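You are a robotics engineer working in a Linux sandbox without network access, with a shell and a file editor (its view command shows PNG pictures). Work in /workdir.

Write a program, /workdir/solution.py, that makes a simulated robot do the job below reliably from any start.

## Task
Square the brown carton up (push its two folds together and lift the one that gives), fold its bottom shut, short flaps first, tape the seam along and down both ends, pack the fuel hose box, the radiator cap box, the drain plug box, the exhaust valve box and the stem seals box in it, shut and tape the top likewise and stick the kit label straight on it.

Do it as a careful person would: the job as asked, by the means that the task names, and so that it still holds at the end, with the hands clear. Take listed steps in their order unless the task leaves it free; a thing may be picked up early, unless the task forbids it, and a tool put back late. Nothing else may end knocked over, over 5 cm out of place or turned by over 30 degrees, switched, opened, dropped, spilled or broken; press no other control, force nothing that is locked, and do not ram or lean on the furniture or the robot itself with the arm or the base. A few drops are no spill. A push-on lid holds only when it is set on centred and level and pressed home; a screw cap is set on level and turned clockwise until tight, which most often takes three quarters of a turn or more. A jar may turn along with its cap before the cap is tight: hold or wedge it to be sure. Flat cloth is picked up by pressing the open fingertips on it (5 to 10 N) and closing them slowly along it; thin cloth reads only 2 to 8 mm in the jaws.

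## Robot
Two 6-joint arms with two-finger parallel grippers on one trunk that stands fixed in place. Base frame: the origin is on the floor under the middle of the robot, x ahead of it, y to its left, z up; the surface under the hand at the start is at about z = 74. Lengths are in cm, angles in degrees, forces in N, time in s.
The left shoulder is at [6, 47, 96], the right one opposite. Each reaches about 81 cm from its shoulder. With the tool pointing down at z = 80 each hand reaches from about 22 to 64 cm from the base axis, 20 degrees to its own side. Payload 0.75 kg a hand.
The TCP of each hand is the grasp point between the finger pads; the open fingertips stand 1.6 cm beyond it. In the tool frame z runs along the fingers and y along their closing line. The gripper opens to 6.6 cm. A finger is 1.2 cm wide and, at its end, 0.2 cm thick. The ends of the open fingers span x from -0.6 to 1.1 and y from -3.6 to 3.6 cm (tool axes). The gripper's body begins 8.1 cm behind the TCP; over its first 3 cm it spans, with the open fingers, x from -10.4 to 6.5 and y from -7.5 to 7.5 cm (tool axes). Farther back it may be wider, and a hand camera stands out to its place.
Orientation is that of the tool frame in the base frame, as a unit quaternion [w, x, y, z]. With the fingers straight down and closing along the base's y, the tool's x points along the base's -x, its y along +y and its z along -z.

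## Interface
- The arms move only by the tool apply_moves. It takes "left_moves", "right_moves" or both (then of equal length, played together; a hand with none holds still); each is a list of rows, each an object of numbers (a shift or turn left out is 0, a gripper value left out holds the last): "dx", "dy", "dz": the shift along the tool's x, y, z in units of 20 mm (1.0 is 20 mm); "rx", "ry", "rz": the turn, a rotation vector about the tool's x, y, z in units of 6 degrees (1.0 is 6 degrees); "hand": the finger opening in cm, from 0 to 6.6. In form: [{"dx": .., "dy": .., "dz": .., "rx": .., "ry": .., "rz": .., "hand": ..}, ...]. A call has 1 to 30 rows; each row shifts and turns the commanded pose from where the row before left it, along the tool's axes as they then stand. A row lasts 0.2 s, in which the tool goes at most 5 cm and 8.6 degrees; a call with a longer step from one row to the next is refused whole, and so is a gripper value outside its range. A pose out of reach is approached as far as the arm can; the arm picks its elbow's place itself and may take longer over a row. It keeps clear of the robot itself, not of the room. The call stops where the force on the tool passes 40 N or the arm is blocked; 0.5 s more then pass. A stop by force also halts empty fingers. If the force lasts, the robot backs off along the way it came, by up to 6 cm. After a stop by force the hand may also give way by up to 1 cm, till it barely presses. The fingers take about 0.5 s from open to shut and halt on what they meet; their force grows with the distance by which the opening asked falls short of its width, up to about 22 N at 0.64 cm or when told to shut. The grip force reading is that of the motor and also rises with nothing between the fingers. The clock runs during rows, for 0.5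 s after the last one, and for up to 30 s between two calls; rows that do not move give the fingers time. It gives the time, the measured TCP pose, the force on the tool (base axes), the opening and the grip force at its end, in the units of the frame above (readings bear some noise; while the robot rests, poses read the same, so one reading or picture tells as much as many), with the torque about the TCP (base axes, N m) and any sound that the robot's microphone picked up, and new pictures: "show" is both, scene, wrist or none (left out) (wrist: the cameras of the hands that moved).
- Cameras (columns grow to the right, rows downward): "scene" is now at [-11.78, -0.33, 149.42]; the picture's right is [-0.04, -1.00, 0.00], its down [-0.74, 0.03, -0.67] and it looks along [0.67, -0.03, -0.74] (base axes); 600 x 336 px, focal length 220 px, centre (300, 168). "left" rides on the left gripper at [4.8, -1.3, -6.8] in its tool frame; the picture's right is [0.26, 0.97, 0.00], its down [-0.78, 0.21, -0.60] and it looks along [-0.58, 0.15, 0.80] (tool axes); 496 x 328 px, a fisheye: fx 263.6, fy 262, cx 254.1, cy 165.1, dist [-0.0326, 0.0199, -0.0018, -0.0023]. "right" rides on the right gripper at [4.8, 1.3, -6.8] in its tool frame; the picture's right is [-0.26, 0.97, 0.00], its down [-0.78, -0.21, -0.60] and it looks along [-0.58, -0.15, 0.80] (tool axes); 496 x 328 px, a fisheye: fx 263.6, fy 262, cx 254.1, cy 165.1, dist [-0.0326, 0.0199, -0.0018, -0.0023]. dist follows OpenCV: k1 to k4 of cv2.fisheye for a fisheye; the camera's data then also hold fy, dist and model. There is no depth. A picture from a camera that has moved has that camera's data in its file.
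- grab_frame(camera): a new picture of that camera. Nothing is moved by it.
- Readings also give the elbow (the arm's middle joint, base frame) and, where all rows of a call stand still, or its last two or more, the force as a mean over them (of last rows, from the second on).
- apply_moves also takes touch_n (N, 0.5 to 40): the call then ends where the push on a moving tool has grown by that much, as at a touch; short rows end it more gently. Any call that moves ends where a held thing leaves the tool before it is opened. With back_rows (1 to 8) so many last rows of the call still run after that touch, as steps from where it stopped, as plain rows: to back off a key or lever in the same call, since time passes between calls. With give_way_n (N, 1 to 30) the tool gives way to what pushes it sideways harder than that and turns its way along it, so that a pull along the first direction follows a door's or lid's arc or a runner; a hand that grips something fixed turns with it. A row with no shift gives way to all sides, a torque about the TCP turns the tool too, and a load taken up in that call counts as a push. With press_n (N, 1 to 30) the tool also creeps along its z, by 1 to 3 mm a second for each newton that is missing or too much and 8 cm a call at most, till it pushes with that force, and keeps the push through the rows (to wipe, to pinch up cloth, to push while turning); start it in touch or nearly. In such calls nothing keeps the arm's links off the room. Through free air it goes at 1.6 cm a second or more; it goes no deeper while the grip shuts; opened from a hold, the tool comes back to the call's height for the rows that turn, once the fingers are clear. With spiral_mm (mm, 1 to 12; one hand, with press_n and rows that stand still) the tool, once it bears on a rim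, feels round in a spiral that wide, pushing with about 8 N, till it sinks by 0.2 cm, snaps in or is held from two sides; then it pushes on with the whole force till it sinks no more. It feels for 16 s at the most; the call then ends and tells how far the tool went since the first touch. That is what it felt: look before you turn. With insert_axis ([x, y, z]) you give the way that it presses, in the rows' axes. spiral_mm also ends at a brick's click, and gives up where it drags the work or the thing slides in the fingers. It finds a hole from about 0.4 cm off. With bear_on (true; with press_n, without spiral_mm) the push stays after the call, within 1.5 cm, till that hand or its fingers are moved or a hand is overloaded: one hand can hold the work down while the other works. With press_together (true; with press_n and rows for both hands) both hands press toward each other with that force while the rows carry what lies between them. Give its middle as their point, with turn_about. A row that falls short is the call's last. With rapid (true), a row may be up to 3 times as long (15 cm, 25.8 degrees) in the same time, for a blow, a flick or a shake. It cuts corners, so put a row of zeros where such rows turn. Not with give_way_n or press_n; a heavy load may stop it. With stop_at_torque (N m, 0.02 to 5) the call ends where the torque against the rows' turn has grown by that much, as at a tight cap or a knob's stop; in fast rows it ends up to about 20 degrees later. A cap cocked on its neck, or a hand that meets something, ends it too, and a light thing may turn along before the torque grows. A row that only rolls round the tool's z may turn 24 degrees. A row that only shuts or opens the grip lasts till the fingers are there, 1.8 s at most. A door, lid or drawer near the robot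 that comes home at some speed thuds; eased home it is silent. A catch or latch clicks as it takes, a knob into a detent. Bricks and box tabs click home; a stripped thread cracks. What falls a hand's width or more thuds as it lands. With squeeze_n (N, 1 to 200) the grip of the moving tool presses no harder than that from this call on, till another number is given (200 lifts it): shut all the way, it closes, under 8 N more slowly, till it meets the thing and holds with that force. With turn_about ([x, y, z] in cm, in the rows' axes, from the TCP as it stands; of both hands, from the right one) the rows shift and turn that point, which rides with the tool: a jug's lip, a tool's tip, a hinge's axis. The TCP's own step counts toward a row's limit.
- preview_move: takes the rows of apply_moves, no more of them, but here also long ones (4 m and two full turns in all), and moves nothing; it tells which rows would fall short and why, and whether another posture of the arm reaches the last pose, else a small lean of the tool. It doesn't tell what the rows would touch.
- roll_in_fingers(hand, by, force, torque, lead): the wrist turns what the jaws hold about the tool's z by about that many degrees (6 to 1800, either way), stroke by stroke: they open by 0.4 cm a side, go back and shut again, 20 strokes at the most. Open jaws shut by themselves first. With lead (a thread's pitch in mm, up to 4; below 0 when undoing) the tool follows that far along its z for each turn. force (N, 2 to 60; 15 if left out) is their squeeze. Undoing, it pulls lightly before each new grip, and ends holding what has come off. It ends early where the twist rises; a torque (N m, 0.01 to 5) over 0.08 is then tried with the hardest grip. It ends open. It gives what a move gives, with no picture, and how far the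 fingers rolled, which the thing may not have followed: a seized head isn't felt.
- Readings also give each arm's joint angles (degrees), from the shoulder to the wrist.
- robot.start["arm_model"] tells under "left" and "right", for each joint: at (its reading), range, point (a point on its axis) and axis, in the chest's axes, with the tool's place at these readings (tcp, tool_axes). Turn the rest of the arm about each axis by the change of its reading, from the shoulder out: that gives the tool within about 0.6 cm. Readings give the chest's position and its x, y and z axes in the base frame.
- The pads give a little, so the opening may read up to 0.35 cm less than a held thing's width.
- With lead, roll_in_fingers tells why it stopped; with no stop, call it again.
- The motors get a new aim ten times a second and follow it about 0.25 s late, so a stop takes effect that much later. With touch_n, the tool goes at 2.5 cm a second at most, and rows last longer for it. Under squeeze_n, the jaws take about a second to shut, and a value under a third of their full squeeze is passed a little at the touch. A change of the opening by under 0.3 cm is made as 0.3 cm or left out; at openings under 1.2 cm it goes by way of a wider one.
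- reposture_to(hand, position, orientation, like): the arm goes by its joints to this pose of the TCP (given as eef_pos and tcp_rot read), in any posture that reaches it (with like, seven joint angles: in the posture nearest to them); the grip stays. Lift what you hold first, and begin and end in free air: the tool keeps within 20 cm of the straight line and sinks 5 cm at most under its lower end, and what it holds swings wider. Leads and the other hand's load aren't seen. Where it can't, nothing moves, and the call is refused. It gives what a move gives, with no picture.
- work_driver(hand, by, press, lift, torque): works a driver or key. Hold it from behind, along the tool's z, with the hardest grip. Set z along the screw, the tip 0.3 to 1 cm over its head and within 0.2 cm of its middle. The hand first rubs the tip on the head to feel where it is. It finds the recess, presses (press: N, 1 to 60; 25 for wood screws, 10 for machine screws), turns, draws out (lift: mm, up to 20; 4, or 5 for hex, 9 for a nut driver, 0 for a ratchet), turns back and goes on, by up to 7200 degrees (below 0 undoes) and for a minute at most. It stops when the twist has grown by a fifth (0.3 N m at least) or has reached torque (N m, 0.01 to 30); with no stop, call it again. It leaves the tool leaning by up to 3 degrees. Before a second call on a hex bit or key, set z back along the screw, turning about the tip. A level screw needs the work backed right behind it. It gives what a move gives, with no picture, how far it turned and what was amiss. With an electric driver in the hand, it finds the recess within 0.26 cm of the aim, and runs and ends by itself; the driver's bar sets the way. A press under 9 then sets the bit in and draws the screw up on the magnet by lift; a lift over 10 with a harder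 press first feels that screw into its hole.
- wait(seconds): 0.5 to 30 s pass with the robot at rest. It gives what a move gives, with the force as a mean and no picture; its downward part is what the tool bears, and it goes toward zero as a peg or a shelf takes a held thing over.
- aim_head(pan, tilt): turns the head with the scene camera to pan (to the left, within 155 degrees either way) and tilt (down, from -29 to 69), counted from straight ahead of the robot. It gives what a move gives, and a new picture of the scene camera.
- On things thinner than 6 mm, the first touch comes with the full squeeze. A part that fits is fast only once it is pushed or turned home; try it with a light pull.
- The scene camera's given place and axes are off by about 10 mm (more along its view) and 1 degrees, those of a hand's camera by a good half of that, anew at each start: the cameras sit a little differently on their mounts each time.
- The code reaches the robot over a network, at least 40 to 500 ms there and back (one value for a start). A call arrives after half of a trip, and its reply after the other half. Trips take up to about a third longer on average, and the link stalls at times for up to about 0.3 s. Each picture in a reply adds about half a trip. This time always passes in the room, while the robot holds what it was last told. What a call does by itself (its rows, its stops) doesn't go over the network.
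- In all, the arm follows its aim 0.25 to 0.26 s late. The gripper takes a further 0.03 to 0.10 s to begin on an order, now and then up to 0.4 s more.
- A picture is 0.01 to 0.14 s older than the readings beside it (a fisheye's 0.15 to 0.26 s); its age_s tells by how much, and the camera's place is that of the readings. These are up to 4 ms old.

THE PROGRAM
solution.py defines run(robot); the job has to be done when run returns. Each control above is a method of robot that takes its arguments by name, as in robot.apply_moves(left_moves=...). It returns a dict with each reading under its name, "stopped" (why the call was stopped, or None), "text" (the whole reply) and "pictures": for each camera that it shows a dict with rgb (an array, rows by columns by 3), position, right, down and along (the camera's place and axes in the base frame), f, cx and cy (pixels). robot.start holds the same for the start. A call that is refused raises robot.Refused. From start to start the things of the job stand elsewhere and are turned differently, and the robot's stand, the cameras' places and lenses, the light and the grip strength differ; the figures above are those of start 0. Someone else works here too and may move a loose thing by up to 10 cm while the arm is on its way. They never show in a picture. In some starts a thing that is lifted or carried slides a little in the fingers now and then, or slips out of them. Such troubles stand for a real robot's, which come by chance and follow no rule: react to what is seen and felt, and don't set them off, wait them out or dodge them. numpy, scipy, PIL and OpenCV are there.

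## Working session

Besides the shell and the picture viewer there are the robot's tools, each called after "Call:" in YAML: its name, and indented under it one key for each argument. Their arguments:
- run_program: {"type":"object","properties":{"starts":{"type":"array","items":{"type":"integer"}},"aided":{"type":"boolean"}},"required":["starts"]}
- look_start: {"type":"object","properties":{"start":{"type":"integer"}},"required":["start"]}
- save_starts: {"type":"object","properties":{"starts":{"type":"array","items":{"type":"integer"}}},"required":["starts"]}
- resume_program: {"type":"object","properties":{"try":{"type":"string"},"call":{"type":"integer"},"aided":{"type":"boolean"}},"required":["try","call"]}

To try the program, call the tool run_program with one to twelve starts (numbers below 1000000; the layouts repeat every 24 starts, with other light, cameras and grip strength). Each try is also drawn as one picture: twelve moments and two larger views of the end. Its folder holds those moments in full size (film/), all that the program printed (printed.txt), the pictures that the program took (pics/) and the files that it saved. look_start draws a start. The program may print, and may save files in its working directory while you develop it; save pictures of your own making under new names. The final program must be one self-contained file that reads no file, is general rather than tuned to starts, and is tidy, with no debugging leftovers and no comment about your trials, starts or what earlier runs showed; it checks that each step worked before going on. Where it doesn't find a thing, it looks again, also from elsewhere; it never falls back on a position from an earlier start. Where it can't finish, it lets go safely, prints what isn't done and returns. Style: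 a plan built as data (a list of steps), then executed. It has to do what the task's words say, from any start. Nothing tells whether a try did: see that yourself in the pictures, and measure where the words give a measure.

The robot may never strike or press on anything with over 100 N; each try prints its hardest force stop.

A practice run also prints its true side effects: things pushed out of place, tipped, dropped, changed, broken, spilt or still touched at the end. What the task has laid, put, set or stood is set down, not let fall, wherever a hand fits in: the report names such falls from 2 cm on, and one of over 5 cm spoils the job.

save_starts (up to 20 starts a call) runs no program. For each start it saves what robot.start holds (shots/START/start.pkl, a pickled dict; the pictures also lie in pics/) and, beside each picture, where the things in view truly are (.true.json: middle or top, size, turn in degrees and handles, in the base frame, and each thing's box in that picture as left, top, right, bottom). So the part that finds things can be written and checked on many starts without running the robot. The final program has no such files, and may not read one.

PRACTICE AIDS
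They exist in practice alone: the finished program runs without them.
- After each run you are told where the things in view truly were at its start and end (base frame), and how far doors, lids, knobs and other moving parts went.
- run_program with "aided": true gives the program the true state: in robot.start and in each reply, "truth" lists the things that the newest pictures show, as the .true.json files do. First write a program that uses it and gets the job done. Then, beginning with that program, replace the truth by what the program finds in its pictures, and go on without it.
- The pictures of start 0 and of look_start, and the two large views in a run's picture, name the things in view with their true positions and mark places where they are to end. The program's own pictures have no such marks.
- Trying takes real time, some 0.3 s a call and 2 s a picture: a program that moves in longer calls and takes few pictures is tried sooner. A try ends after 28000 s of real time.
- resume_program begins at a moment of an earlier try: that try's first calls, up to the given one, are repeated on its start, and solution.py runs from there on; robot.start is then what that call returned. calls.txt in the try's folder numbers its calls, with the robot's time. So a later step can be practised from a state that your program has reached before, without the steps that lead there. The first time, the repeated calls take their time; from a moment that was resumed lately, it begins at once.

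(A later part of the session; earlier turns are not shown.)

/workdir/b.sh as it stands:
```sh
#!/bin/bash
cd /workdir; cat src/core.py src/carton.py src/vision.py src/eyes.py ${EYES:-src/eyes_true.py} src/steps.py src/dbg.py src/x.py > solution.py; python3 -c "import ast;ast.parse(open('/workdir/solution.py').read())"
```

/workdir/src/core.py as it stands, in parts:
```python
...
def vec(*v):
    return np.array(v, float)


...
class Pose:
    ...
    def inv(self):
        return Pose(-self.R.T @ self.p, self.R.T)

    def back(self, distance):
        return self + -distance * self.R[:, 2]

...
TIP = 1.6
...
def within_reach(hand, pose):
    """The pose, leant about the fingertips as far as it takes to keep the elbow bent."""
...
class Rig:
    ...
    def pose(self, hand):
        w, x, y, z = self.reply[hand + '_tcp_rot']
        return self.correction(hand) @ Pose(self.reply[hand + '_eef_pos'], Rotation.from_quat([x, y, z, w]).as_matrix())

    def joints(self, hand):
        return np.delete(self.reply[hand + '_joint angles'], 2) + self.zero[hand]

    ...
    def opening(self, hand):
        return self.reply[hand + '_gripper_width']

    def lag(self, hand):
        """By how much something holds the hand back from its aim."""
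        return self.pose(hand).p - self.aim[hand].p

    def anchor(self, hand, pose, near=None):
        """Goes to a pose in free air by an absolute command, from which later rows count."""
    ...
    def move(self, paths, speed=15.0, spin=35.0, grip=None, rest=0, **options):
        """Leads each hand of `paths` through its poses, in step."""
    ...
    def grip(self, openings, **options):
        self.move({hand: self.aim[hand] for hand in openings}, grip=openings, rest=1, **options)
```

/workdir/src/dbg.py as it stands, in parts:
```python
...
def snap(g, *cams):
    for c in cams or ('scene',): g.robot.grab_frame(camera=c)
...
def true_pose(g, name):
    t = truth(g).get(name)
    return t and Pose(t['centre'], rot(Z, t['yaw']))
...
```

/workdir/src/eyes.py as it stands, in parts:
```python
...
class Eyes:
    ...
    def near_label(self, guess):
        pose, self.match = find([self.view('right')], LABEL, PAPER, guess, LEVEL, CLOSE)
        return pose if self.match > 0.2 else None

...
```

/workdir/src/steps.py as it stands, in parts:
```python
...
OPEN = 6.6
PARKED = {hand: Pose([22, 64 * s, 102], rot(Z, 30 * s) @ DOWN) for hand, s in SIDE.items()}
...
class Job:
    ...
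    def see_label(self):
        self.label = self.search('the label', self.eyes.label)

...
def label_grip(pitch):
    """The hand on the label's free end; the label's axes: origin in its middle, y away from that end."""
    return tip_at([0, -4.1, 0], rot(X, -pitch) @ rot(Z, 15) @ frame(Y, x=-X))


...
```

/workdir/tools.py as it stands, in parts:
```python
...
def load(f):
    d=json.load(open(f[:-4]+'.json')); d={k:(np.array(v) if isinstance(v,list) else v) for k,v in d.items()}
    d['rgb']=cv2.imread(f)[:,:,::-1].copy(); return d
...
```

```bash
cd /workdir && cat src/eyes.py && sed -n 95,180p src/dbg.py && cat sum.sh
```

```text
# ---------------------------------------------------------------- seeing the things

CARDBOARD, RED_OR_TAPE = Stuff(partial(tint, 34, 9, 0.26)), Stuff(partial(tint, 16, 22, 0.5), True)
GUN_RED, PAPER = Stuff(partial(tint, 0, 9, 0.3), True), Stuff(partial(whiteness, 0.9), True)
BOX_STUFF = {'fuel hose box': Stuff(partial(tint, 140, 25, 0.2)), 'radiator cap box': Stuff(partial(tint, 213, 15, 0.3)),
             'drain plug box': Stuff(partial(tint, 47, 5, 0.4)), 'stem seals box': Stuff(partial(tint, 3, 8, 0.3)),
             'exhaust valve box': Stuff(partial(whiteness, 1.1))}
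LEVEL, CLOSE = (1.5, 1.5, 0.15, 0.3, 0.3, 8), (24, 12, 6, 3, 2, 2)
HANDLE, HUB = block((2.05, 13.35, 2.55), Pose([3.3, 23.35, 0])), Pose([5.8, 10.5, 0])
GUN = np.vstack([HANDLE, drum(3.75, 0.2, HUB + 2.45 * Z)])
LOADED_GUN = np.vstack([HANDLE, drum(5.3, 4.9, HUB), block((11.6, 0.05, 4.8), Pose([3.8, 2.65, 0], rot(Z, 31)))])
LABEL = block((7.6, 11.4, 0.05))


def box_shape(name):
    """What stands out from the table: of the white box only its top."""
    length, width, height = BOXES[name]
    return block((length, width, 0.1), Pose(height / 2 * Z)) if name == 'exhaust valve box' else block(BOXES[name])


class Eyes:
    """The three cameras, and what they show of the things."""

    def __init__(self, rig):
        self.rig = rig
        self.mount = dict.fromkeys(CAMERAS, Pose())
        self.grey = dict.fromkeys(CAMERAS, 1)
        self.head = self.table = None

    def view(self, camera='scene'):
        picture = self.rig.robot.grab_frame(camera=camera)['pictures'][camera]
        pose = Pose(picture['position'], frame(picture['along'], x=picture['right'])) @ self.mount[camera]
        if camera == 'scene':
            self.head = pose.p
        return View(picture, self.rig.correction(camera) @ pose if camera in HANDS else pose, self.grey[camera])

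    def calibrate(self, shots):
        """Finds the joints' zeros and the cameras' mounts from shots (camera, joints, view) of the flat carton."""
        for camera in CAMERAS:
            views = [view for name, _, view in shots if name == camera]
            rgb = np.vstack([view.at(grid((30, 60), (-35, 50), TABLE, 2)) for view in views])
            plain = rgb[np.ptp(rgb, axis=1) < 0.17 * rgb.max(1)]
            self.grey[camera] = np.median(plain[plain[:, 1] > 0.6 * np.percentile(plain[:, 1], 85)], axis=0)
            for view in views:
                view.rgb /= self.grey[camera]
        flat = lying(Pose(), 2).blocks()
        ground, _ = locate(shots[0][2], flat, CARDBOARD, grid((20, 60), (-25, 20), TABLE, 1.5), range(-40, 41, 5))

        def parts(values):
            return (ground @ slid(values), dict(zip(HANDS, values[3:15].reshape(2, 6))),
                    dict(zip(CAMERAS, map(nudge, values[15:].reshape(3, 6)))))

        def cameras(values, read=[view.pose for _, _, view in shots]):
            _, zero, mount = parts(values)
            return [(pose if q is None else pose_for(name, q + zero[name]) @ pose_for(name, q).inv() @ pose) @ mount[name]
                    for (name, q, _), pose in zip(shots, read)]
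        spread = [2, 2, 3] + 2 * [0.8, 0.5, 0.5, 2.5, 2.5, 3] + [1, 1, 1.5, 1, 1, 1] + 2 * [0.5, 0.5, 1, 0.4, 0.4, 0.4]
        values, match = fit([view for _, _, view in shots], lambda values: placed(parts(values)[0], flat), spread, CARDBOARD,
                            (25, 16, 10, 6, 4, 3, 2, 1.5, 1, 1), cameras)
        ground, self.rig.zero, self.mount = parts(values)
        self.match, self.values = match, values
        spots = grid((10, 80), (-50, 90), TABLE, 1)
        rgb = shots[0][2].at(spots).reshape(70, 140, 3)
        grey = ndimage.binary_opening((np.ptp(rgb, axis=-1) < 0.08 * rgb.max(-1)) & (rgb.min(-1) > 0.7), iterations=2)
        self.table = ConvexHull(spots[grey.ravel(), :2]).equations
        return lying(ground, 2)

    def carton(self, guesses):
        """The carton as it is, from guesses at it, the likeliest first."""
        view = self.view()

        def support(carton):
            return Outline(view, carton.blocks()).support(CARDBOARD)

        def refined(carton):
            spread = [2, 2, 5, 0.1 if carton.square < 10 else 4 if carton.square > 80 else 10] + 4 * [12 if carton.stands else 1]
            return carton.varied(fit([view], lambda values: carton.varied(values).blocks(), spread, CARDBOARD)[0])
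        options = []
        for rank, guess in enumerate(guesses):
            guess = guess.varied(np.zeros(8))
            here = Pose(guess.pose.p)
            there, _ = locate(view, placed(here.inv(), guess.blocks()), CARDBOARD, here @ grid((-12, 13), (-12, 13), 0, 1.2), range(-30, 31, 10))
            for carton in map(refined, (guess, Carton(there @ here.inv() @ guess.pose, guess.square, guess.flaps))):
                options.append((carton, support(carton) - 3 * (rank > 0)))
        carton = best(options)[0]
        for wall in WALLS * carton.stands:
            angles = [angle for angle in range(-48, 121, 8) if any(abs(angle - guess.flaps[wall, carton.end]) < 42 for guess in guesses)]
            other = max((carton.folded({wall: angle}) for angle in angles), key=support)
            if support(other) > support(carton) + 3:
                carton = refined(other)
        self.match = support(carton)
        return carton

    def slid_carton(self, carton):
        """The carton, which may have slid a little under the hands."""
        def varied(values):
            return carton.varied(np.pad(values, (0, 5)))
        return varied(fit([self.view()], lambda values: varied(values).blocks(), (2, 2, 5), CARDBOARD, (6, 4, 3, 2, 1.5, 1, 1))[0])

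    def boxes(self, names):
        """The poses of these boxes on the table, if the head sees them all."""
        view, found = self.view(), {}
        table = np.where(np.abs(view.rgb - 1).max(-1, keepdims=True) < 0.3, view.rgb, 1)
        view.rgb /= cv2.medianBlur((table * 128).astype(np.uint8), 41) / 128
        spots = grid((18, 76), (-30, 80), TABLE, 0.7)
        spots = spots[self.on_table(spots) > 0]
        for name in filter(names.__contains__, BOX_STUFF):
            size, colour = BOXES[name], BOX_STUFF[name].like
            stuff = Stuff(lambda rgb: 0.4 * np.minimum(colour(rgb), 1) + 0.6 * ramp(np.abs(rgb - 1).max(-1), 0.1, 0.25), True)
            near = spots + size[2] / 2 * Z
            near = near[view.at(near, cv2.blur(np.minimum(colour(view.rgb), 1), (15, 15))) > 0.06]
            guess, cover = locate(view, block(size), stuff, near, range(0, 180, 10))
            pose, match = find([view], block(size), stuff, guess, LEVEL)
            self.match = cover, match
            if match < 0.15:
                return None
            found[name] = pose
            spots = spots[(np.abs(pose.inv() @ spots) > np.divide(size, 2) + 1).any(1)]
        return found

    def box(self, name, guess, shaded=False):
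        views = [self.view('left')]
        views[0].rgb /= 0.65 if shaded else 1
        pose, self.match = best(find(views, box_shape(name), BOX_STUFF[name], guess.turned(Z, turn), LEVEL, CLOSE) for turn in (0, 30, -30, 90))
        return pose if self.match > (0.1 if shaded else 0.3) else None

    def gun(self):
        view = self.view()
        spots = grid((15, 72), (-80, 10), TABLE + 2.9, 1)
        spots = spots[view.at(spots, cv2.blur(GUN_RED.like(view.rgb), (5, 5))) > 0.2]
        middle = Pose(-HANDLE[0, 0])
        guess, _ = locate(view, placed(middle, GUN), GUN_RED, spots, range(0, 360, 5))
        pose, self.match = find([view], GUN, GUN_RED, guess @ middle, LEVEL)
        return pose if self.match > 0.3 else None

    def near_gun(self, guess):
        pose, self.match = find([self.view('right')], GUN, GUN_RED, guess, LEVEL, CLOSE)
        return pose if self.match > 0.3 else None

    def held_gun(self, hold):
        """The right hand's pose in the axes of the gun that it holds, from a guess at it."""
        hand = self.rig.pose('right')
        views = [self.view('right'), self.view()]
        jaws, self.match = best(find(views, placed(hold.inv(), GUN), GUN_RED, hand @ Pose(R=rot(Y, droop)), (1, 0.3, 1, 2, 8, 2), CLOSE)
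                                for droop in (0, 15, -15))
        hub, self.match = find(views[1:], placed(HUB.inv(), LOADED_GUN), RED_OR_TAPE, jaws @ hold.inv() @ HUB, (0.8, 0.8, 4, 14, 4, 4), (4, 3, 3, 2, 2, 1.5, 1))
        return HUB @ hub.inv() @ hand

    def label(self):
        view = self.view()
        guess, _ = locate(view, LABEL, PAPER, grid((32, 76), (-62, -12), TABLE + 7.5, 0.7), range(-150, -29, 6))
        pose, self.match = find([view], LABEL, PAPER, guess, LEVEL)
        return pose if self.match > 0.4 else None

    def near_label(self, guess):
        pose, self.match = find([self.view('right')], LABEL, PAPER, guess, LEVEL, CLOSE)
        return pose if self.match > 0.2 else None

    def laid_label(self, guess):
        view, turn = self.view(), Pose(R=guess.R)
        there, _ = locate(view, placed(turn, LABEL), PAPER, guess.p + grid((-7, 7), (-7, 7), 0, 0.5), range(-30, 31, 5))
        pose, self.match = find([view], LABEL, PAPER, there @ turn, LEVEL)
        return pose if self.match > 0.25 else None

    def taped(self, camera, top, start, end):
        """The share of a stretch of the seam that is under tape; beyond the deck's ends the stretch runs down the walls."""
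        run = np.arange(start, end, 0.25)
        x = np.clip(run, -LENGTH / 2 - CARD, LENGTH / 2 + CARD)
        points = np.column_stack([x, 0 * x, -np.abs(run - x)])[:, None] + np.outer(np.arange(-6, 6.1, 0.5), Y)
        rgb = cv2.blur(self.view(camera).at(top @ points), (1, 3))
        richness = 1 - rgb[..., 2] / (rgb[..., 0] + 0.01)
        bare = np.median(richness[:, [0, 1, 2, -3, -2, -1]], axis=0).max()
        return (richness[:, [11, 13]] > bare + 0.07).all(1).mean()

    def on_table(self, points):
        """How far inside the table's edge the points lie."""
        return -(points[:, :2] @ self.table[:, :2].T + self.table[:, 2]).max(1)
        if w + ' wall' in T: A.append(c.wall(w)[0]); B.append(T[w + ' wall']['centre'])
    for (w, e) in fl:
        h, al, d, _ = c.flap(w, e); t = T[f'{w} {e} flap']
        A += [h, h + d * FLAP / 2]; B += [t['pivot'], t['centre']]
    if len(A) < 4: return None
    A = np.array(A); B = np.array(B)
    R = Rotation.align_vectors(B - B.mean(0), A - A.mean(0))[0].as_matrix()
    c.pose = Pose(B.mean(0) - R @ A.mean(0), R); c.res = np.abs(c.pose @ A - B).max(); c.seen = fl; c.sq_seen = bool(sq)
    return c
def cstr(c):
    seen = getattr(c, 'seen', c.flaps)
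    f = lambda e: ' '.join(f'{w[0]}{c.flaps[w, e]:.0f}' for w in WALLS if (w, e) in seen and abs(c.flaps[w, e]) > 2)
    return f'p {c.pose.p} yaw {heading(c.pose.R[:,0]):.0f} tilt {np.degrees(np.arccos(np.clip(c.pose.R[2,2],-1,1))):.0f} sq {c.square:.0f} B[{f("bottom")}] T[{f("top")}]'
def tr(g, *names):
    snap(g); T = truth(g); c = true_carton(g)
    s = cstr(c) if c else 'no carton'
    for n in names:
        if n in T: s += f' | {n[:8]} ' + ' '.join(str(v) for k, v in T[n].items() if k in ('centre', 'yaw', 'tilt'))
    print('     T:', s)
def true_gun(g, guess):
    t=truth(g).get('red tape gun')
    if not t: return None
    def f(x):
        P=Pose(guess.p+x[:3],turn_matrix(x[3:])@guess.R)
        m=-P.R[:,1]
        return np.r_[P@[5,14.1,0]-t['centre'],P@[3.3,23.4,0]-t['handles'][0],0.1*wrap(heading(m)-t['yaw'])*np.hypot(*m[:2]),0.1*(np.degrees(np.arccos(min(1,P.R[2,2])))-t['tilt']),x[3:]*0.002]
    x=least_squares(f,np.zeros(6)+.01).x
    return Pose(guess.p+x[:3],turn_matrix(x[3:])@guess.R)
def true_pose(g, name):
    t = truth(g).get(name)
    return t and Pose(t['centre'], rot(Z, t['yaw']))
def record(g, kind, arg, *cams):
    pics = {c: g.robot.grab_frame(camera=c)['pictures'][c] for c in cams}
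    who = [l.name for l in traceback.extract_stack()]; who = who[who.index('run') + 1]
    with open('rec.pkl', 'ab') as f:
        pickle.dump(dict(kind=kind, who=who, n=g.robot.n, arg=arg, pics=pics, truth=truth(g), reply={k: v for k, v in g.reply.items() if k not in ('pictures', 'truth')}), f)
def merged_carton(g, guess):
    c = true_carton(g); seen = dict.fromkeys(c.flaps, np.nan) | c.seen
    c = Carton(c.pose, c.square, seen).carried(Pose()); guess = min(np.atleast_1d(guess), key=lambda o: o.pose.gap(c.pose)[1])
    c.flaps = {k: guess.flaps[k] if np.isnan(v) else v for k, v in c.flaps.items()}
    return c
UNTIL = 'zzz'; JUMP = ''
def extra(job): pass
TRACE = {}
_move = Rig.move
LEANS = []
def _traced(s, paths, **k):
    try: return _traced2(s, paths, **k)
    finally:
        if LEANS and max(l for h, l in LEANS) > 25: print('   lean', max(LEANS, key=lambda e: e[1]), [f'{l.name}:{l.lineno}' for l in traceback.extract_stack()][-2], file=sys.__stdout__ if 'dry' in sys.argv[0] else None)
        LEANS.clear()
        names = [l.name for l in traceback.extract_stack()]
        if any(n.startswith(('tape_', 'tear_')) for n in names):
            HEARD.append(s.heard.replace('heard:', '').replace('rip', 'r').replace('snap', 'S').replace(',', '').replace(' ', '') + '|' * (k.get('speed') == 3))
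        elif s.heard or max(max(np.linalg.norm(s.lag(h)) / LOUD, np.linalg.norm(s.force(h)) / 32) for h in paths) > 0.9: rep(s, '  ' + [f'{l.name}:{l.lineno}' for l in traceback.extract_stack() if l.name not in ('press', '_pressed', 'grip', 'approach', 'roll', 'lower', 'brace')][-2], list(paths))
HEARD = []; LOUD = 3.3
_sight = sight_roller
def roller_text(job):
    s = job.rig; c = true_carton(s); Q = deck(c).inv() @ true_gun(s, s.pose('right') @ job.hold.inv())
    return Q.p, deck(c), f'ln{heading((Q.R[2, 1], Q.R[0, 1])):.0f} c{(c.pose.p - job.bench.p) @ job.bench.R[:, :2]}'
def sight_roller(job, point, inward):
    m = _sight(job, point, inward); s = job.rig; k = [i for i in range(3) if not inward[i]]; est = deck(job.carton).inv() @ m; t = 'est %s' % est[k]
    if getattr(s.robot, 'truth', None): p, top, t = roller_text(job); t = f'{p} e{(est - p)[k]} {t}'
    HEARD.append(f' {t} lag %.1f ' % -(s.lag('right') @ deck(job.carton).R @ inward))
    return m
_stroke = stroke
def stroke(job, *a):
    try: _stroke(job, *a)
    finally: print('  tape', ''.join(HEARD)); HEARD.clear()
def _traced2(s, paths, **k):
    who = [l.name for l in traceback.extract_stack() if l.name in TRACE]
    if not who or k.get('rest'): return _move(s, paths, **k)
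    every = TRACE[who[-1]]; paths = {h: p if isinstance(p, list) else [p] for h, p in paths.items()}
    for i in range(0, max(map(len, paths.values())), every):
        part = {h: p[i:i + every] for h, p in paths.items() if len(p) > i}
        ok = _move(s, part, **k); hd = s.heard; snap(s); c = true_carton(s)
        print(f'#{s.robot.n}', ' '.join(f'{h[0]}{s.lag(h).round(1)}' for h in part), hd, watch(s, c))
    return True
Rig.move = _traced
def watch(g, c):
    job = g.robot.job
    if g.load['right'] and hasattr(job, 'hold') and c:
        P = true_gun(g, g.pose('right') @ job.hold.inv()); Q = deck(c).inv() @ P
        return f'roller {Q.p} lean {heading((Q.R[2,1], Q.R[0,1])):.0f} c {c.pose.p[:2]} ' + cstr(c).split(' sq ')[1]
    return cstr(c) if c else ''
#!/bin/bash
# sum.sh [RUN]: troubles and the last mark of each try
cd /workdir; N=${1:-$(ls runs | tail -1 | cut -d_ -f1)}
for R in $(ls -dv runs/${N}_*); do echo "== ${R:5} $(grep '^@' $R/printed.txt | grep -v withdrawn | tail -1)"; grep -E "^TROUBLE|^Trouble|^Not done|^The job|CRASH|DONE|Error|!! |label off${2:+|$2}" $R/printed.txt | sed 's/  */ /g; s/; the comm.*//; s/a move was stopped.*//; s/the force on the tool passed its limit at/F/' | cut -c1-130 | head -${L:-8}; done
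```

```bash
cd /workdir && sed -n 1,80p src/dbg.py | cut -c1-220; cat src/eyes_true.py | cut -c1-200; cat ed.py
```

```text
from scipy.optimize import least_squares
import pickle, glob, os, sys, types, copy, traceback
np.set_printoptions(precision=1, suppress=True, linewidth=200)
KNOWN = ('stopped','text','clock','truth','pictures','chest position','chest axes','head pan, tilt','stops so far')
def rep(g, tag, hands=HANDS):
    print(tag, end=' ')
    for h in ([hands] if isinstance(hands,str) else hands):
        print(f'{h[0]} e', g.lag(h).round(1), 'F', g.force(h).round().astype(int), 'w%.1f' % g.opening(h), end='  ')
    print(g.heard, g.reply['stopped'] or '')
def truth(g):
    return {n.replace('brown carton ', ''): t for n, t in g.robot.truth.items()}
def snap(g, *cams):
    for c in cams or ('scene',): g.robot.grab_frame(camera=c)
def _key(r): return (r['clock'], tuple(r['left_eef_pos']), tuple(r['right_eef_pos']))
class Spy:
    def __init__(s, robot):
        s._r = robot; s.start = s.last = robot.start; s.Refused = robot.Refused; s.n = 0; s.job = None; s.step = 0
        s.truth = {t['name']: t for t in robot.start.get('truth', [])}
    def __reduce__(s): return (int, ())
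    def dump(s):
        with open('state3.pkl', 'ab') as f: pickle.dump((_key(s.last), s.n, s.step, s.truth, pickle.dumps(s.job)), f)
    def __getattr__(s, name):
        f = getattr(s._r, name)
        def call(**kw):
            was = s.last; r = f(**kw); s.n += 1
            if 'left_eef_pos' in r: s.last = r
            PICS.update(r.get('pictures') or {})
            if r.get('stopped') and not ('left the tool' in r['stopped'] and 'fold_short_flaps' in [l.name for l in traceback.extract_stack()]):
                print('   !! stop at call', s.n, r['stopped'][11:75])
                if 'blocked' in r['stopped']:
                    h = 'left' if 'left hand' in r['stopped'] else 'right'; n = int(re.search(r'row (\d+)', r['stopped'])[1])
                    if len(kw[h + '_moves']) < 30:
                        P = s.job.rig.sent[h]; L = [P.p]
                        for w in kw[h + '_moves'][::-1]: P = P @ Pose(2 * vec(w['dx'], w['dy'], w['dz']), turn_matrix(6 * vec(w['rx'], w['ry'], w['rz']))).inv(); L.insert(0, P.p)
                        print('     cmd', *L[max(0, n - 4):n + 1], 'was', was[h + '_eef_pos'], 'is', r[h + '_eef_pos'], r[h + '_force'], round(r['clock'] - was['clock'], 1))
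            if 'short' in r.get('text', ''): print('   !! short at call', s.n, [l[-110:] for l in r['text'].split('\n') if 'short' in l])
            new = {t['name']: t for t in r.get('truth', [])}
            if sum('carton' in n for n in new) >= 4: s.truth = {n: t for n, t in s.truth.items() if 'carton' not in n}
            s.truth.update(new)
            return r
        return call
def mark(job, name=''):
    spy = job.rig.robot; spy.dump(); print(f'@{spy.n} t{spy.last["clock"]:.0f} {name}')
def states(fn):
    with open(fn, 'rb') as f:
        while True:
            try: yield pickle.load(f)
            except EOFError: break
def picklable():
    m = types.ModuleType('sol'); m.__dict__.update(globals()); sys.modules['sol'] = m
    for v in list(globals().values()):
        if isinstance(v, type) and v.__module__ == Spy.__module__ and v is not Spy: v.__module__ = 'sol'
def run(robot):
    picklable()
    spy = Spy(robot); job = None
    if robot.start['clock'] > 0:
        k = _key(robot.start); best = None
        for fn in sorted(glob.glob('../*/state3.pkl'))[::-1][:400]:
            for e in states(fn):
                d = abs(e[0][0] - k[0]) * 0.01 + np.abs(np.array(e[0][1:]) - np.array(k[1:])).sum()
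                if best is None or d < best[0] - 1e-9: best = (d, e, fn)
            if best and best[0] < 1e-6: break
        print('resumed', best[0], best[1][1:3], best[2])
        _, spy.n, spy.step, spy.truth, blob = best[1]; job = pickle.loads(blob); job.rig.robot = spy
    spy.job = job = job or Job(spy); job.__dict__.setdefault('bare', set(TAPE_RUNS))
    if JUMP: spy.step = [f[0].startswith(JUMP) for f in FLAT].index(True)
    fails = {}
    def where(e): return ' '.join(f'{l.name}:{l.lineno}' for l in traceback.extract_tb(e.__traceback__) if l.name not in ('run', 'require', 'move', 'call', '_traced', '_traced2', '_command'))
    try:
        while spy.step < len(FLAT) and not any(f[0].startswith(UNTIL) for f in FLAT[:spy.step + 1]):
            name, first, action, *args = FLAT[spy.step]
            try: action(job, *args); spy.step += 1; mark(job, name)
            except (Trouble, spy.Refused) as e:
                print('TROUBLE', where(e), str(e)[:110]); fails[first] = fails.get(first, 0) + 1
                part = PLAN[int(name.split()[0])]; done = False
                for _ in range(2):
                    try: withdraw(job); done = bool(part.done and part.done(job)); break
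                    except (Trouble, spy.Refused) as e: print('TROUBLE', where(e), str(e)[:110])
                spy.step = first + done * len(part.steps); mark(job, 'withdrawn')


RealEyes = Eyes
def cerr(c, t):
    if c.pose.gap(t.pose)[1] > 120:
        o = dict(zip(WALLS, WALLS[2:] + WALLS[:2])); c = Carton(c.pose @ Pose(R=rot(Z, 180)), c.square, {(o[w], e): a for (w, e), a in c.flaps.items()})
    d = np.r_[c.pose.p - t.pose.p, c.pose.gap(t.pose)[1], (c.square - t.square) * t.sq_seen, [c.flaps[w, t.end] - t.seen.get((w, t.end), c.flaps[w, t.end]) for w in WALLS]]
    if min(c.upper('long')) > 70: d[[6, 8]] = 0
    return d
def perr(P, T, per=180): return None if P is None or T is None else np.r_[P.p - T.p, wrap(heading(P.R[:, 0]) - heading(T.R[:, 0]), per)]
def judge(e, kind, a, res):
    g = e.rig; m = np.round(e.match, 2) if hasattr(e, 'match') else ''
    def say(name, P, T, tol=0.7):
        d = perr(P, T)
        if P is None or d is not None and (abs(d) > [tol, tol, tol, 6 * tol]).any(): print('   EYE', kind, name[:9], d, m)
    if kind == 'carton':
        t = true_carton(g)
        if t and res:
            d = cerr(res, t); print('     T:', cstr(t), f'EYE {d} {m}' if (abs(d) > [.9, .9, .9, 3, 4, 22, 22, 22, 22]).any() else '')
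    if kind == 'taped' and res < 1: print('   taped', a[2], round(res, 2))
    if kind == 'boxes':
        for n in a[0]: say(n, (res or {}).get(n), true_pose(g, n), 1.5)
    if kind == 'box': say(a[0], res, true_pose(g, a[0]))
    if kind in ('gun', 'near_gun'): say('', res, res and true_gun(g, res), 1)
    if kind in ('label', 'near_label', 'laid_label', 'held_label'): say('', res, true_pose(g, 'kit label'))
    if kind == 'laid_label': P = a[0].inv() @ true_pose(g, 'kit label'); print('label off', P.p, round(heading(P.R[:, 0])), m)
    if kind == 'held_gun' and 'sight_roller' not in [l.name for l in traceback.extract_stack()]:
        G = g.pose('right') @ res.inv(); P = true_gun(g, G); top = deck(true_carton(g)).inv(); gap = res.gap(gun_grip(46))
        if abs(top.R @ (G.p - P.p)).max() > 1.2 or gap[0] > 1.5 or gap[1] > 14: print('  gun at', top @ P.p, 'eye', top.R @ (G.p - P.p), 'hold', res.p, round(heading(-res.R[1:, 2])), np.array(gap), m)
def _watch(kind):
    f = getattr(Eyes, kind)
    def g(e, *a):
        if not isinstance(e.rig.robot, Spy) or PICS.get('busy'): return f(e, *a)
        PICS.clear(); PICS['busy'] = 1; res = None; arg = copy.deepcopy(a) if kind != 'calibrate' else None
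        if kind == 'calibrate':
            raw = [(n, q, dict(f=v.focal[0], fy=v.focal[1], cx=v.centre[0] + .5, cy=v.centre[1] + .5, dist=v.dist, rgb=v.rgb.astype(np.uint8)), v.pose) for n, q, v in a[0]]
        try: res = f(e, *a)
        finally:
            del PICS['busy']; who = [l.name for l in traceback.extract_stack()]; who = who[who.index('run') + 1]
            if kind == 'calibrate': arg = raw, e.grey, e.mount, e.rig.zero, e.table
            with open(f'rec{e.rig.robot.n // 150}.pkl', 'ab') as fh:
                pickle.dump(dict(kind=kind, who=who, n=e.rig.robot.n, args=arg, res=res, pics=dict(PICS), truth=truth(e.rig), reply={k: v for k, v in e.rig.reply.items() if k not in ('pictures', 'trut
        if e.rig.robot.truth:
            try:
                if kind == 'calibrate': print('cal %.2f' % e.match, res.pose.p - true_carton(e.rig).pose.p)
                judge(e, kind, a, res)
            except Exception as x: print('judge', x)
        return res
    setattr(Eyes, kind, g)
PICS = {}
for _k in list(vars(Eyes)):
    if _k[0] != '_' and _k not in ('view', 'on_table'): _watch(_k)
import re,sys
def put(fn, text, before=None):
    """Replaces the top-level defs in `text` by name, or inserts them before `before`."""
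    s=open(fn).read()
    for block in re.split(r'\n(?=def |class )', '\n'+text.strip('\n'))[1:]:
        name=re.match(r'(def|class) \w+[(:]',block).group(0); block=block.rstrip('\n')+'\n'
        m=re.search(r'^'+re.escape(name)+r'.*\n(?:(?:[ ].*)?\n)*',s,re.M)
        if m: s=s[:m.start()]+block+('\n\n' if m.end()<len(s) else '')+s[m.end():]
        elif before: i=s.index('\n'+before)+1; s=s[:i]+block+'\n\n'+s[i:]
        else: s=s.rstrip('\n')+'\n\n\n'+block
    open(fn,'w').write(s)
def sub(fn,*pairs):
    s=open(fn).read()
    for a,b in zip(pairs[::2],pairs[1::2]):
        assert s.count(a)>=1,('missing',a); s=s.replace(a,b)
    open(fn,'w').write(s)
S='/workdir/src/steps.py'; C='/workdir/src/core.py'
EY='/workdir/src/eyes.py'; V='/workdir/src/vision.py'; K='/workdir/src/carton.py'; D='/workdir/src/dbg.py'; ET='/workdir/src/eyes_true.py'
```

```bash
cd /workdir && grep -n -i "label" runs/109_start7/printed.txt | cut -c1-200 | head -40; tail -5 runs/109_start7/calls.txt | cut -c1-200
```

```text
120:@601 t1242 11 take_label
122:   EYE laid_label  None 0.03
123:label off [-0.5 40.4  7. ] 7 0.03
124:TROUBLE lay_label:1542 the label is not in the hand
128:@628 t1300 11 take_label
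130:   EYE laid_label  None 0.03
131:label off [-0.5 40.4  7. ] 7 0.03
132:TROUBLE lay_label:1542 the label is not in the hand
135:@649 t1346 11 take_label
137:label off [0.4 0.8 0.2] -2 0.76
138:label off [0.  0.5 0.1] 2 0.74
139:@664 t1385 11 lay_label
141:label off [ 0.1 -0.3 -0.3] 2 0.99
142:  press_label:1570 r e [0.1 0.1 1.4] F [-3 -7 29] w3.7   
144:label off [ 0.  -0.3 -0.3] 2 0.99
145:@681 t1407 12 press_label
677 1403.0 s apply_moves
678 1404.2 s apply_moves
679 1406.8 s apply_moves
680 1407.2 s grab_frame
681 1408.4 s grab_frame
```

```bash
cd /workdir && sed -n 81,93p src/dbg.py | cut -c1-220; cat at.py; cat show.sh; python3 - <<'E'
import json,glob
for s in range(24):
    for f in glob.glob(f'shots/{s}/pics/*scene*.true.json'):
        T=json.load(open(f)); T=T if isinstance(T,list) else T.get('things',T)
        print(s,[(t['name'][:9],t.get('centre'),t.get('yaw'),t.get('size') if s==0 else '') for t in T if 'label' in t['name'] or 'feeder' in t['name']])
E
```

```text
                if not done and fails[first] >= TRIES: print('GAVE UP'); return
        extra(job); print('DONE')
    except Exception: print('CRASH', traceback.format_exc()[-900:])
    finally: print('END call', spy.n, ' ' * 3000)
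FLAT = []; TRIES = 3
for _i, (_, _steps, _) in enumerate(PLAN): FLAT += [(f'{_i} {s[0].__name__}' + ''.join(' ' + a for a in s[1:] if isinstance(a, str)), len(FLAT), *s) for s in _steps]

def true_carton(g):
    T = truth(g) if not isinstance(g, dict) else g
    sq = [T[w + ' wall']['now'] if w != 'back' else 180 - T['back wall']['now'] for w in WALLS if w + ' wall' in T]
    fl = {(w, e): T[f'{w} {e} flap']['now'] for w in WALLS for e in ENDS if f'{w} {e} flap' in T}
    c = Carton(Pose(), sq[0] if sq else 90, fl); A = []; B = []
    if 'brown carton' in T: A.append(c.wall('front')[0]); B.append(T['brown carton']['centre'])
#!/usr/bin/env python3
# at.py RUN:CALL:cam[:step] ...: the recorded picture of that camera at or before a call (step -1: the one before, 1: the next)
from rec import *
ims=[]
for a in sys.argv[1:]:
    run,call,cam,*st=a.split(':'); cam={'s':'scene','l':'left','r':'right'}[cam]
    R=[r for r in recs(run) if cam in r['pics'] and r['run']==run]; i=max(i for i,r in enumerate(R) if r['n']<=int(call))+int(st[0] if st else 0); r=R[i]; im=r['pics'][cam]['rgb']
    im=cv2.resize(im[40:260,140:460] if cam=='scene' else im[::-1,::-1],(400,275),interpolation=cv2.INTER_CUBIC); cv2.putText(im,f'{run[4:]} {r["n"]} {r["kind"]}',(3,12),0,.4,(255,255,0)); ims.append(im)
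sheet(ims,min(3,len(ims)))
#!/bin/bash
# show.sh [n pictures] [cols] [grep]: print the last run(s) and make a montage of the last pictures of each
N=$(ls runs | tail -1 | cut -d_ -f1)
for R in runs/${N}_*; do echo "== $R"; cut -c1-170 $R/printed.txt | sed 's/ *$//; s/  */ /g; s/\[ /[/g' | grep -v '^$' | grep -v '^END\|^resumed' | grep -E "${3:-.}" | tail -${L:-45}; done
python3 - "$N" "${1:-8}" "${2:-4}" <<'PY'
import sys,glob
from PIL import Image,ImageDraw
n,cols=int(sys.argv[2]),int(sys.argv[3]); ims=[]
for R in sorted(glob.glob(f'runs/{sys.argv[1]}_*')):
  for f in sorted(glob.glob(R+'/pics/*.png'))[-n:] if n else []:
    im=Image.open(f).convert('RGB')
    im=im.crop((160,40,440,225)).resize((400,264),Image.LANCZOS) if 'scene' in f else im.rotate(180).resize((400,264),Image.LANCZOS)
    ImageDraw.Draw(im).text((3,3),f[5:],fill=(255,255,0)); ims.append(im)
if ims:
    W=Image.new('RGB',(400*min(cols,len(ims)),264*((len(ims)+cols-1)//cols)))
    for i,im in enumerate(ims): W.paste(im,((i%cols)*400,(i//cols)*264))
    W.save('v/a.png')
PY
0 [('kit label', [43.5, -40.1, 81.5], -114.0, [7.6, 11.4, 0.0])]
1 [('kit label', [55.9, -44.1, 81.5], -66.0, '')]
2 [('kit label', [58.5, -45.5, 81.5], -90.0, '')]
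3 [('kit label', [48.5, -48.3, 81.5], -82.0, '')]
4 [('kit label', [53.3, -44.9, 81.5], -81.0, '')]
5 [('kit label', [53.5, -40.5, 81.5], -90.0, '')]
6 [('kit label', [58.5, -50.5, 81.5], -90.0, '')]
7 [('kit label', [66.3, -35.4, 81.5], -119.0, '')]
8 [('kit label', [59.8, -43.7, 81.5], -95.0, '')]
9 [('kit label', [51.8, -41.4, 81.5], -123.0, '')]
10 [('kit label', [53.5, -50.5, 81.5], -90.0, '')]
11 [('kit label', [53.4, -29.6, 81.5], -91.0, '')]
12 [('kit label', [56.4, -36.2, 81.5], -105.0, '')]
13 [('kit label', [50.9, -39.8, 81.5], -87.0, '')]
14 [('kit label', [58.5, -35.5, 81.5], -90.0, '')]
15 [('kit label', [42.2, -41.7, 81.5], -87.0, '')]
16 [('kit label', [46.5, -22.8, 81.5], -85.0, ''), ('label fee', [49.1, -22.6, 77.7], -85.0, '')]
17 [('kit label', [58.5, -40.5, 81.5], -90.0, '')]
18 [('kit label', [61.6, -45.8, 81.5], -77.0, '')]
19 [('kit label', [53.5, -40.5, 81.5], -90.0, ''), ('label fee', [56.1, -40.5, 77.7], -90.0, '')]
20 [('kit label', [58.5, -40.5, 81.5], -90.0, '')]
21 [('kit label', [63.8, -50.9, 81.5], -53.0, '')]
22 [('kit label', [62.5, -35.3, 81.5], -115.0, '')]
23 [('kit label', [43.4, -32.4, 81.5], -65.0, '')]
```

```bash
cd /workdir && cat > src/x.py <<'E'
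UNTIL = '1 '
def extra(job):
    rig = job.rig
    rig.move({'right': PARKED['right']}, speed=22, grip={'right': OPEN})
    job.see_label()
    rig.anchor('right', within_reach('right', job.label @ (label_grip(20) + vec(0, -4, 12))), np.zeros(6))
    rig.move({'right': job.label @ (label_grip(36) + vec(0, -4, 3))}, speed=6)
    label = job.eyes.near_label(job.label)
    def say(t):
        snap(rig, 'right'); T = true_pose(rig, 'kit label')
        print(t, 'tip', label.inv() @ rig.pose('right').back(-TIP).p, 'lag', label.R.T @ rig.lag('right'), 'true', label.inv() @ T.p, rig.opening('right'), rig.reply['right_grasp_force'], rig.joints('right').round(), rig.heard)
    say('seen')
    rig.grip({'right': 3.5})
    rig.move({'right': [label @ (label_grip(36) + vec(0, back, 1.2)) for back in (-4, -0.5)]}, speed=4)
    say('at')
    rig.grip({'right': 0}, squeeze_n=200)
    say('shut')
    rig.move({'right': label @ (label_grip(15) + vec(0, 2, 14))}, speed=5)
    say('up')
E
./b.sh
```

```text
(no output)
```

Call:
run_program:
  starts: [7,21,0]
  aided: true

```text
start 7: the program ran to its end; ended at 110 s after 53 calls; force stops 0; side effects: kit label is still touched; picture: runs/111_start7/film.png
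truly, at the start (base frame, cm): brown carton middle [38.3, 6.0, 74.2], turned -65.0 degrees; fuel hose box middle [57.3, 24.3, 76.0], turned -76.0 degrees; brown carton inside top [34.3, 4.1, 82.8], turned -65.0 degrees; radiator cap box middle [27.1, 52.5, 76.0], turned 109.0 degrees; drain plug box middle [27.7, 25.7, 75.3], turned 114.0 degrees; exhaust valve box middle [38.4, 26.0, 75.4], turned -146.0 degrees; stem seals box middle [38.4, 38.0, 75.1], turned -105.0 degrees; kit label middle [66.3, -35.4, 81.5], turned -119.0 degrees; brown carton back bottom flap middle [37.0, -13.4, 75.2], turned to 0.0 degrees (shut 90.0, open 0.0); brown carton front bottom flap middle [29.8, 2.0, 74.2], turned to 0.0 degrees (shut 90.0, open 0.0); brown carton left bottom flap middle [28.7, 5.4, 74.9], turned to 0.0 degrees (shut 90.0, open 0.0); brown carton back wall middle [45.5, -9.4, 75.2], turned to 178.0 degrees (shut 90.0, open 0.0); brown carton left wall middle [36.8, 9.2, 74.9], turned to 2.0 degrees (shut 90.0, open 0.0); brown carton back top flap middle [54.0, -5.4, 75.2], turned to 0.0 degrees (shut 90.0, open 0.0); brown carton front top flap middle [46.8, 10.0, 74.2], turned to 0.0 degrees (shut 90.0, open 0.0); brown carton left top flap middle [45.0, 13.0, 74.9], turned to 0.0 degrees (shut 90.0, open 0.0)
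truly, at the end (base frame, cm): fuel hose box middle [57.3, 24.3, 76.0], turned -76.0 degrees; brown carton inside top [34.3, 4.1, 82.8], turned -65.0 degrees; radiator cap box middle [27.1, 52.5, 76.0], turned 109.0 degrees; drain plug box middle [27.7, 25.7, 75.3], turned 114.0 degrees; exhaust valve box middle [38.4, 26.0, 75.4], turned -146.0 degrees; stem seals box middle [38.4, 38.0, 75.1], turned -105.0 degrees; kit label middle [68.2, -36.2, 93.2], turned -119.0 degrees; label feeder middle [68.6, -36.7, 77.7], turned -119.0 degrees; red tape gun middle [43.1, -41.7, 76.9], turned 91.0 degrees; brown carton back top flap middle [54.0, -5.4, 75.2], turned to 0.0 degrees (shut 90.0, open 0.0); brown carton back wall middle [45.5, -9.4, 75.2], turned to 178.0 degrees (shut 90.0, open 0.0); brown carton back bottom flap middle [37.0, -13.4, 75.2], turned to 0.0 degrees (shut 90.0, open 0.0)
truly, parts that move: brown carton back bottom flap turns from 90 (shut) to 0 (open) degrees: 0 at the start, 0 to 0 on the way, 0 at the end; brown carton front bottom flap turns from 90 (shut) to 0 (open) degrees: 0 at the start, 0 to 0 on the way, 0 at the end; brown carton left bottom flap turns from 90 (shut) to 0 (open) degrees: 0 at the start, 0 to 0 on the way, 0 at the end; brown carton back wall turns from 90 (shut) to 0 (open) degrees: 178 at the start, 178 to 178 on the way, 178 at the end; brown carton left wall turns from 90 (shut) to 0 (open) degrees: 2 at the start, 2 to 2 on the way, 2 at the end; brown carton back top flap turns from 90 (shut) to 0 (open) degrees: 0 at the start, 0 to 0 on the way, 0 at the end; brown carton front top flap turns from 90 (shut) to 0 (open) degrees: 0 at the start, 0 to 0 on the way, 0 at the end; brown carton left top flap turns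 from 90 (shut) to 0 (open) degrees: 0 at the start, 0 to 0 on the way, 0 at the end

start 21: the program ran to its end; ended at 101 s after 53 calls; force stops 0; side effects: kit label is still touched; picture: runs/111_start21/film.png
truly, at the start (base frame, cm): brown carton middle [43.5, -1.5, 74.2], turned -90.0 degrees; fuel hose box middle [45.6, 19.8, 76.0], turned -154.0 degrees; brown carton inside top [39.0, -1.5, 82.8], turned -90.0 degrees; radiator cap box middle [30.4, 32.7, 76.0], turned 104.0 degrees; drain plug box middle [31.7, 22.5, 75.3], turned 98.0 degrees; exhaust valve box middle [36.3, 44.2, 75.4], turned -66.0 degrees; stem seals box middle [43.3, 29.1, 75.1], turned 179.0 degrees; kit label middle [63.8, -50.9, 81.5], turned -53.0 degrees; brown carton front bottom flap middle [34.1, -1.5, 74.2], turned to 0.0 degrees (shut 90.0, open 0.0); brown carton left bottom flap middle [34.5, 2.0, 74.9], turned to 0.0 degrees (shut 90.0, open 0.0); brown carton back bottom flap middle [34.1, -18.5, 75.2], turned to 0.0 degrees (shut 90.0, open 0.0); brown carton left wall middle [43.5, 2.0, 74.9], turned to 2.0 degrees (shut 90.0, open 0.0); brown carton back wall middle [43.5, -18.5, 75.2], turned to 178.0 degrees (shut 90.0, open 0.0); brown carton left top flap middle [52.5, 2.0, 74.9], turned to 0.0 degrees (shut 90.0, open 0.0); brown carton front top flap middle [52.9, -1.5, 74.2], turned to 0.0 degrees (shut 90.0, open 0.0); brown carton back top flap middle [52.9, -18.5, 75.2], turned to 0.0 degrees (shut 90.0, open 0.0)
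truly, at the end (base frame, cm): fuel hose box middle [45.6, 19.8, 76.0], turned -154.0 degrees; brown carton inside top [39.0, -1.5, 82.8], turned -90.0 degrees; radiator cap box middle [30.4, 32.7, 76.0], turned 104.0 degrees; drain plug box middle [31.7, 22.5, 75.3], turned 98.0 degrees; exhaust valve box middle [36.3, 44.2, 75.4], turned -66.0 degrees; stem seals box middle [43.3, 29.1, 75.1], turned 179.0 degrees; kit label middle [65.9, -49.2, 93.1], turned -52.0 degrees; label feeder middle [66.1, -49.4, 77.7], turned -52.0 degrees; red tape gun middle [39.7, -46.7, 76.9], turned 110.0 degrees; brown carton right top flap middle [52.5, -22.0, 74.5], turned to -0.0 degrees (shut 90.0, open 0.0); brown carton back top flap middle [52.9, -18.5, 75.2], turned to 0.0 degrees (shut 90.0, open 0.0); brown carton back wall middle [43.5, -18.5, 75.2], turned to 178.0 degrees (shut 90.0, open 0.0)
truly, parts that move: brown carton front bottom flap turns from 90 (shut) to 0 (open) degrees: 0 at the start, 0 to 0 on the way, 0 at the end; brown carton left bottom flap turns from 90 (shut) to 0 (open) degrees: 0 at the start, 0 to 0 on the way, 0 at the end; brown carton back bottom flap turns from 90 (shut) to 0 (open) degrees: 0 at the start, 0 to 0 on the way, 0 at the end; brown carton left wall turns from 90 (shut) to 0 (open) degrees: 2 at the start, 2 to 2 on the way, 2 at the end; brown carton back wall turns from 90 (shut) to 0 (open) degrees: 178 at the start, 178 to 178 on the way, 178 at the end; brown carton left top flap turns from 90 (shut) to 0 (open) degrees: 0 at the start, 0 to 0 on the way, 0 at the end; brown carton front top flap turns from 90 (shut) to 0 (open) degrees: 0 at the start, 0 to 0 on the way, 0 at the end; brown carton back top flap turns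 from 90 (shut) to 0 (open) degrees: 0 at the start, 0 to 0 on the way, 0 at the end

start 0: the program ran to its end; ended at 96 s after 53 calls; force stops 0; side effects: none; picture: runs/111_start0/film.png
truly, at the start (base frame, cm): brown carton middle [28.2, 3.3, 74.2], turned -86.0 degrees; fuel hose box middle [32.9, 42.8, 76.0], turned -5.0 degrees; brown carton inside top [23.7, 3.0, 82.8], turned -86.0 degrees; radiator cap box middle [38.2, 30.0, 76.0], turned -171.0 degrees; drain plug box middle [27.4, 25.6, 75.3], turned -78.0 degrees; exhaust valve box middle [51.4, -2.0, 75.4], turned -96.0 degrees; stem seals box middle [52.0, 32.1, 75.1], turned -68.0 degrees; kit label middle [43.5, -40.1, 81.5], turned -114.0 degrees; brown carton back top flap middle [38.6, -13.1, 75.2], turned to 0.0 degrees (shut 90.0, open 0.0); brown carton back wall middle [29.2, -13.6, 75.2], turned to 178.0 degrees (shut 90.0, open 0.0); brown carton front top flap middle [37.5, 3.9, 74.2], turned to 0.0 degrees (shut 90.0, open 0.0); brown carton left top flap middle [36.9, 7.4, 74.9], turned to 0.0 degrees (shut 90.0, open 0.0); brown carton left wall middle [28.0, 6.8, 74.9], turned to 2.0 degrees (shut 90.0, open 0.0); brown carton back bottom flap middle [19.9, -14.2, 75.2], turned to 0.0 degrees (shut 90.0, open 0.0); brown carton front bottom flap middle [18.8, 2.7, 74.2], turned to 0.0 degrees (shut 90.0, open 0.0); brown carton left bottom flap middle [19.0, 6.3, 74.9], turned to 0.0 degrees (shut 90.0, open 0.0)
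truly, at the end (base frame, cm): fuel hose box middle [32.9, 42.8, 76.0], turned -5.0 degrees; brown carton inside top [23.7, 3.0, 82.8], turned -86.0 degrees; radiator cap box middle [38.2, 30.0, 76.0], turned -171.0 degrees; drain plug box middle [27.4, 25.6, 75.3], turned -78.0 degrees; exhaust valve box middle [51.4, -2.0, 75.4], turned -96.0 degrees; stem seals box middle [52.0, 32.1, 75.1], turned -68.0 degrees; kit label middle [43.5, -40.1, 81.5], turned -114.0 degrees; label feeder middle [45.9, -41.2, 77.7], turned -114.0 degrees; red tape gun middle [27.9, -43.8, 76.9], turned 96.0 degrees; brown carton back top flap middle [38.6, -13.1, 75.2], turned to 0.0 degrees (shut 90.0, open 0.0); brown carton back wall middle [29.2, -13.6, 75.2], turned to 178.0 degrees (shut 90.0, open 0.0); brown carton back bottom flap middle [19.9, -14.2, 75.2], turned to 0.0 degrees (shut 90.0, open 0.0)
truly, parts that move: brown carton back top flap turns from 90 (shut) to 0 (open) degrees: 0 at the start, 0 to 0 on the way, 0 at the end; brown carton back wall turns from 90 (shut) to 0 (open) degrees: 178 at the start, 178 to 178 on the way, 178 at the end; brown carton front top flap turns from 90 (shut) to 0 (open) degrees: 0 at the start, 0 to 0 on the way, 0 at the end; brown carton left top flap turns from 90 (shut) to 0 (open) degrees: 0 at the start, 0 to 0 on the way, 0 at the end; brown carton left wall turns from 90 (shut) to 0 (open) degrees: 2 at the start, 2 to 2 on the way, 2 at the end; brown carton back bottom flap turns from 90 (shut) to 0 (open) degrees: 0 at the start, 0 to 0 on the way, 0 at the end; brown carton front bottom flap turns from 90 (shut) to 0 (open) degrees: 0 at the start, 0 to 0 on the way, 0 at the end; brown carton left bottom flap turns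 from 90 (shut) to 0 (open) degrees: 0 at the start, 0 to 0 on the way, 0 at the end
```

```bash
cd /workdir && ./show.sh 4 4 "tip|EYE|CRASH"
```

```text
== runs/111_start0
 EYE label [0.9 -0.2 0. -0.1] 0.91
 EYE label [0.9 -0.2 0. -0.1] 0.91
 EYE near_label [0.7 0.1 0. 0. ] 0.98
seen tip [0.2 -7.9 3.1] lag [0. -0. 0.1] true [0.4 -0.6 -0. ] 6.6 0.1 [42. 5. 157. 59. -45. 82.]
at tip [0.2 -4.7 1.2] lag [0.2 -0.1 0. ] true [0.4 -0.6 -0. ] 3.5 0.1 [33. 12. 154. 46. -45. 88.]
shut tip [0.2 -4.7 1.1] lag [0.2 -0.1 -0.1] true [0.4 -0.6 -0. ] 0.0 17.4 [33. 12. 154. 46. -45. 88.]
up tip [-0.1 -2.2 13.7] lag [-0.1 -0.1 -0.2] true [0.4 -0.6 -0. ] 0.0 17.5 [35. -5. 154. 54. -54. 68.]
== runs/111_start21
 EYE label [-0.1 0.3 0. -5.1] 0.85
 EYE label [-0.1 0.3 0. -5.1] 0.85
seen tip [-0.9 -8.7 3.2] lag [0. -0.1 0.1] true [0.1 -0.7 0.1] 6.59 0.0 [-29. 36. 95. 69. 60. -22.]
at tip [0. -4.6 1.3] lag [0. -0. 0.1] true [0.1 -0.7 0.1] 3.49 0.0 [-25. 45. 82. 65. 63. -18.]
shut tip [0.5 -5.1 1.1] lag [0.5 -0.5 -0.1] true [0.4 -0.5 0.7] 0.0 33.0 [-26. 45. 82. 65. 63. -18.]
up tip [0.1 -2.1 13.9] lag [0.1 0. -0.1] true [0. 2. 11.7] 0.0 32.3 [-26. 38. 83. 83. 73. -24.]
== runs/111_start7
seen tip [0.1 -8.2 3.1] lag [-0.1 0.1 0.1] true [0.7 -0. -0. ] 6.61 0.1 [29. 31. 106. 82. -32. 46.]
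at tip [0.2 -4.7 1.3] lag [0.2 -0.1 0.1] true [0.7 -0. -0. ] 3.5 0.1 [24. 35. 102. 77. -28. 47.]
shut tip [0.1 -4.5 1.5] lag [0.1 0.1 0.3] true [0.8 0.2 1. ] 0.03 30.7 [24. 35. 101. 76. -29. 47.]
up tip [-0.1 -2.3 13.9] lag [-0.1 -0.2 -0.1] true [0.5 2. 11.7] 0.0 31.4 [25. 27. 102. 64. -41. 48.]
```

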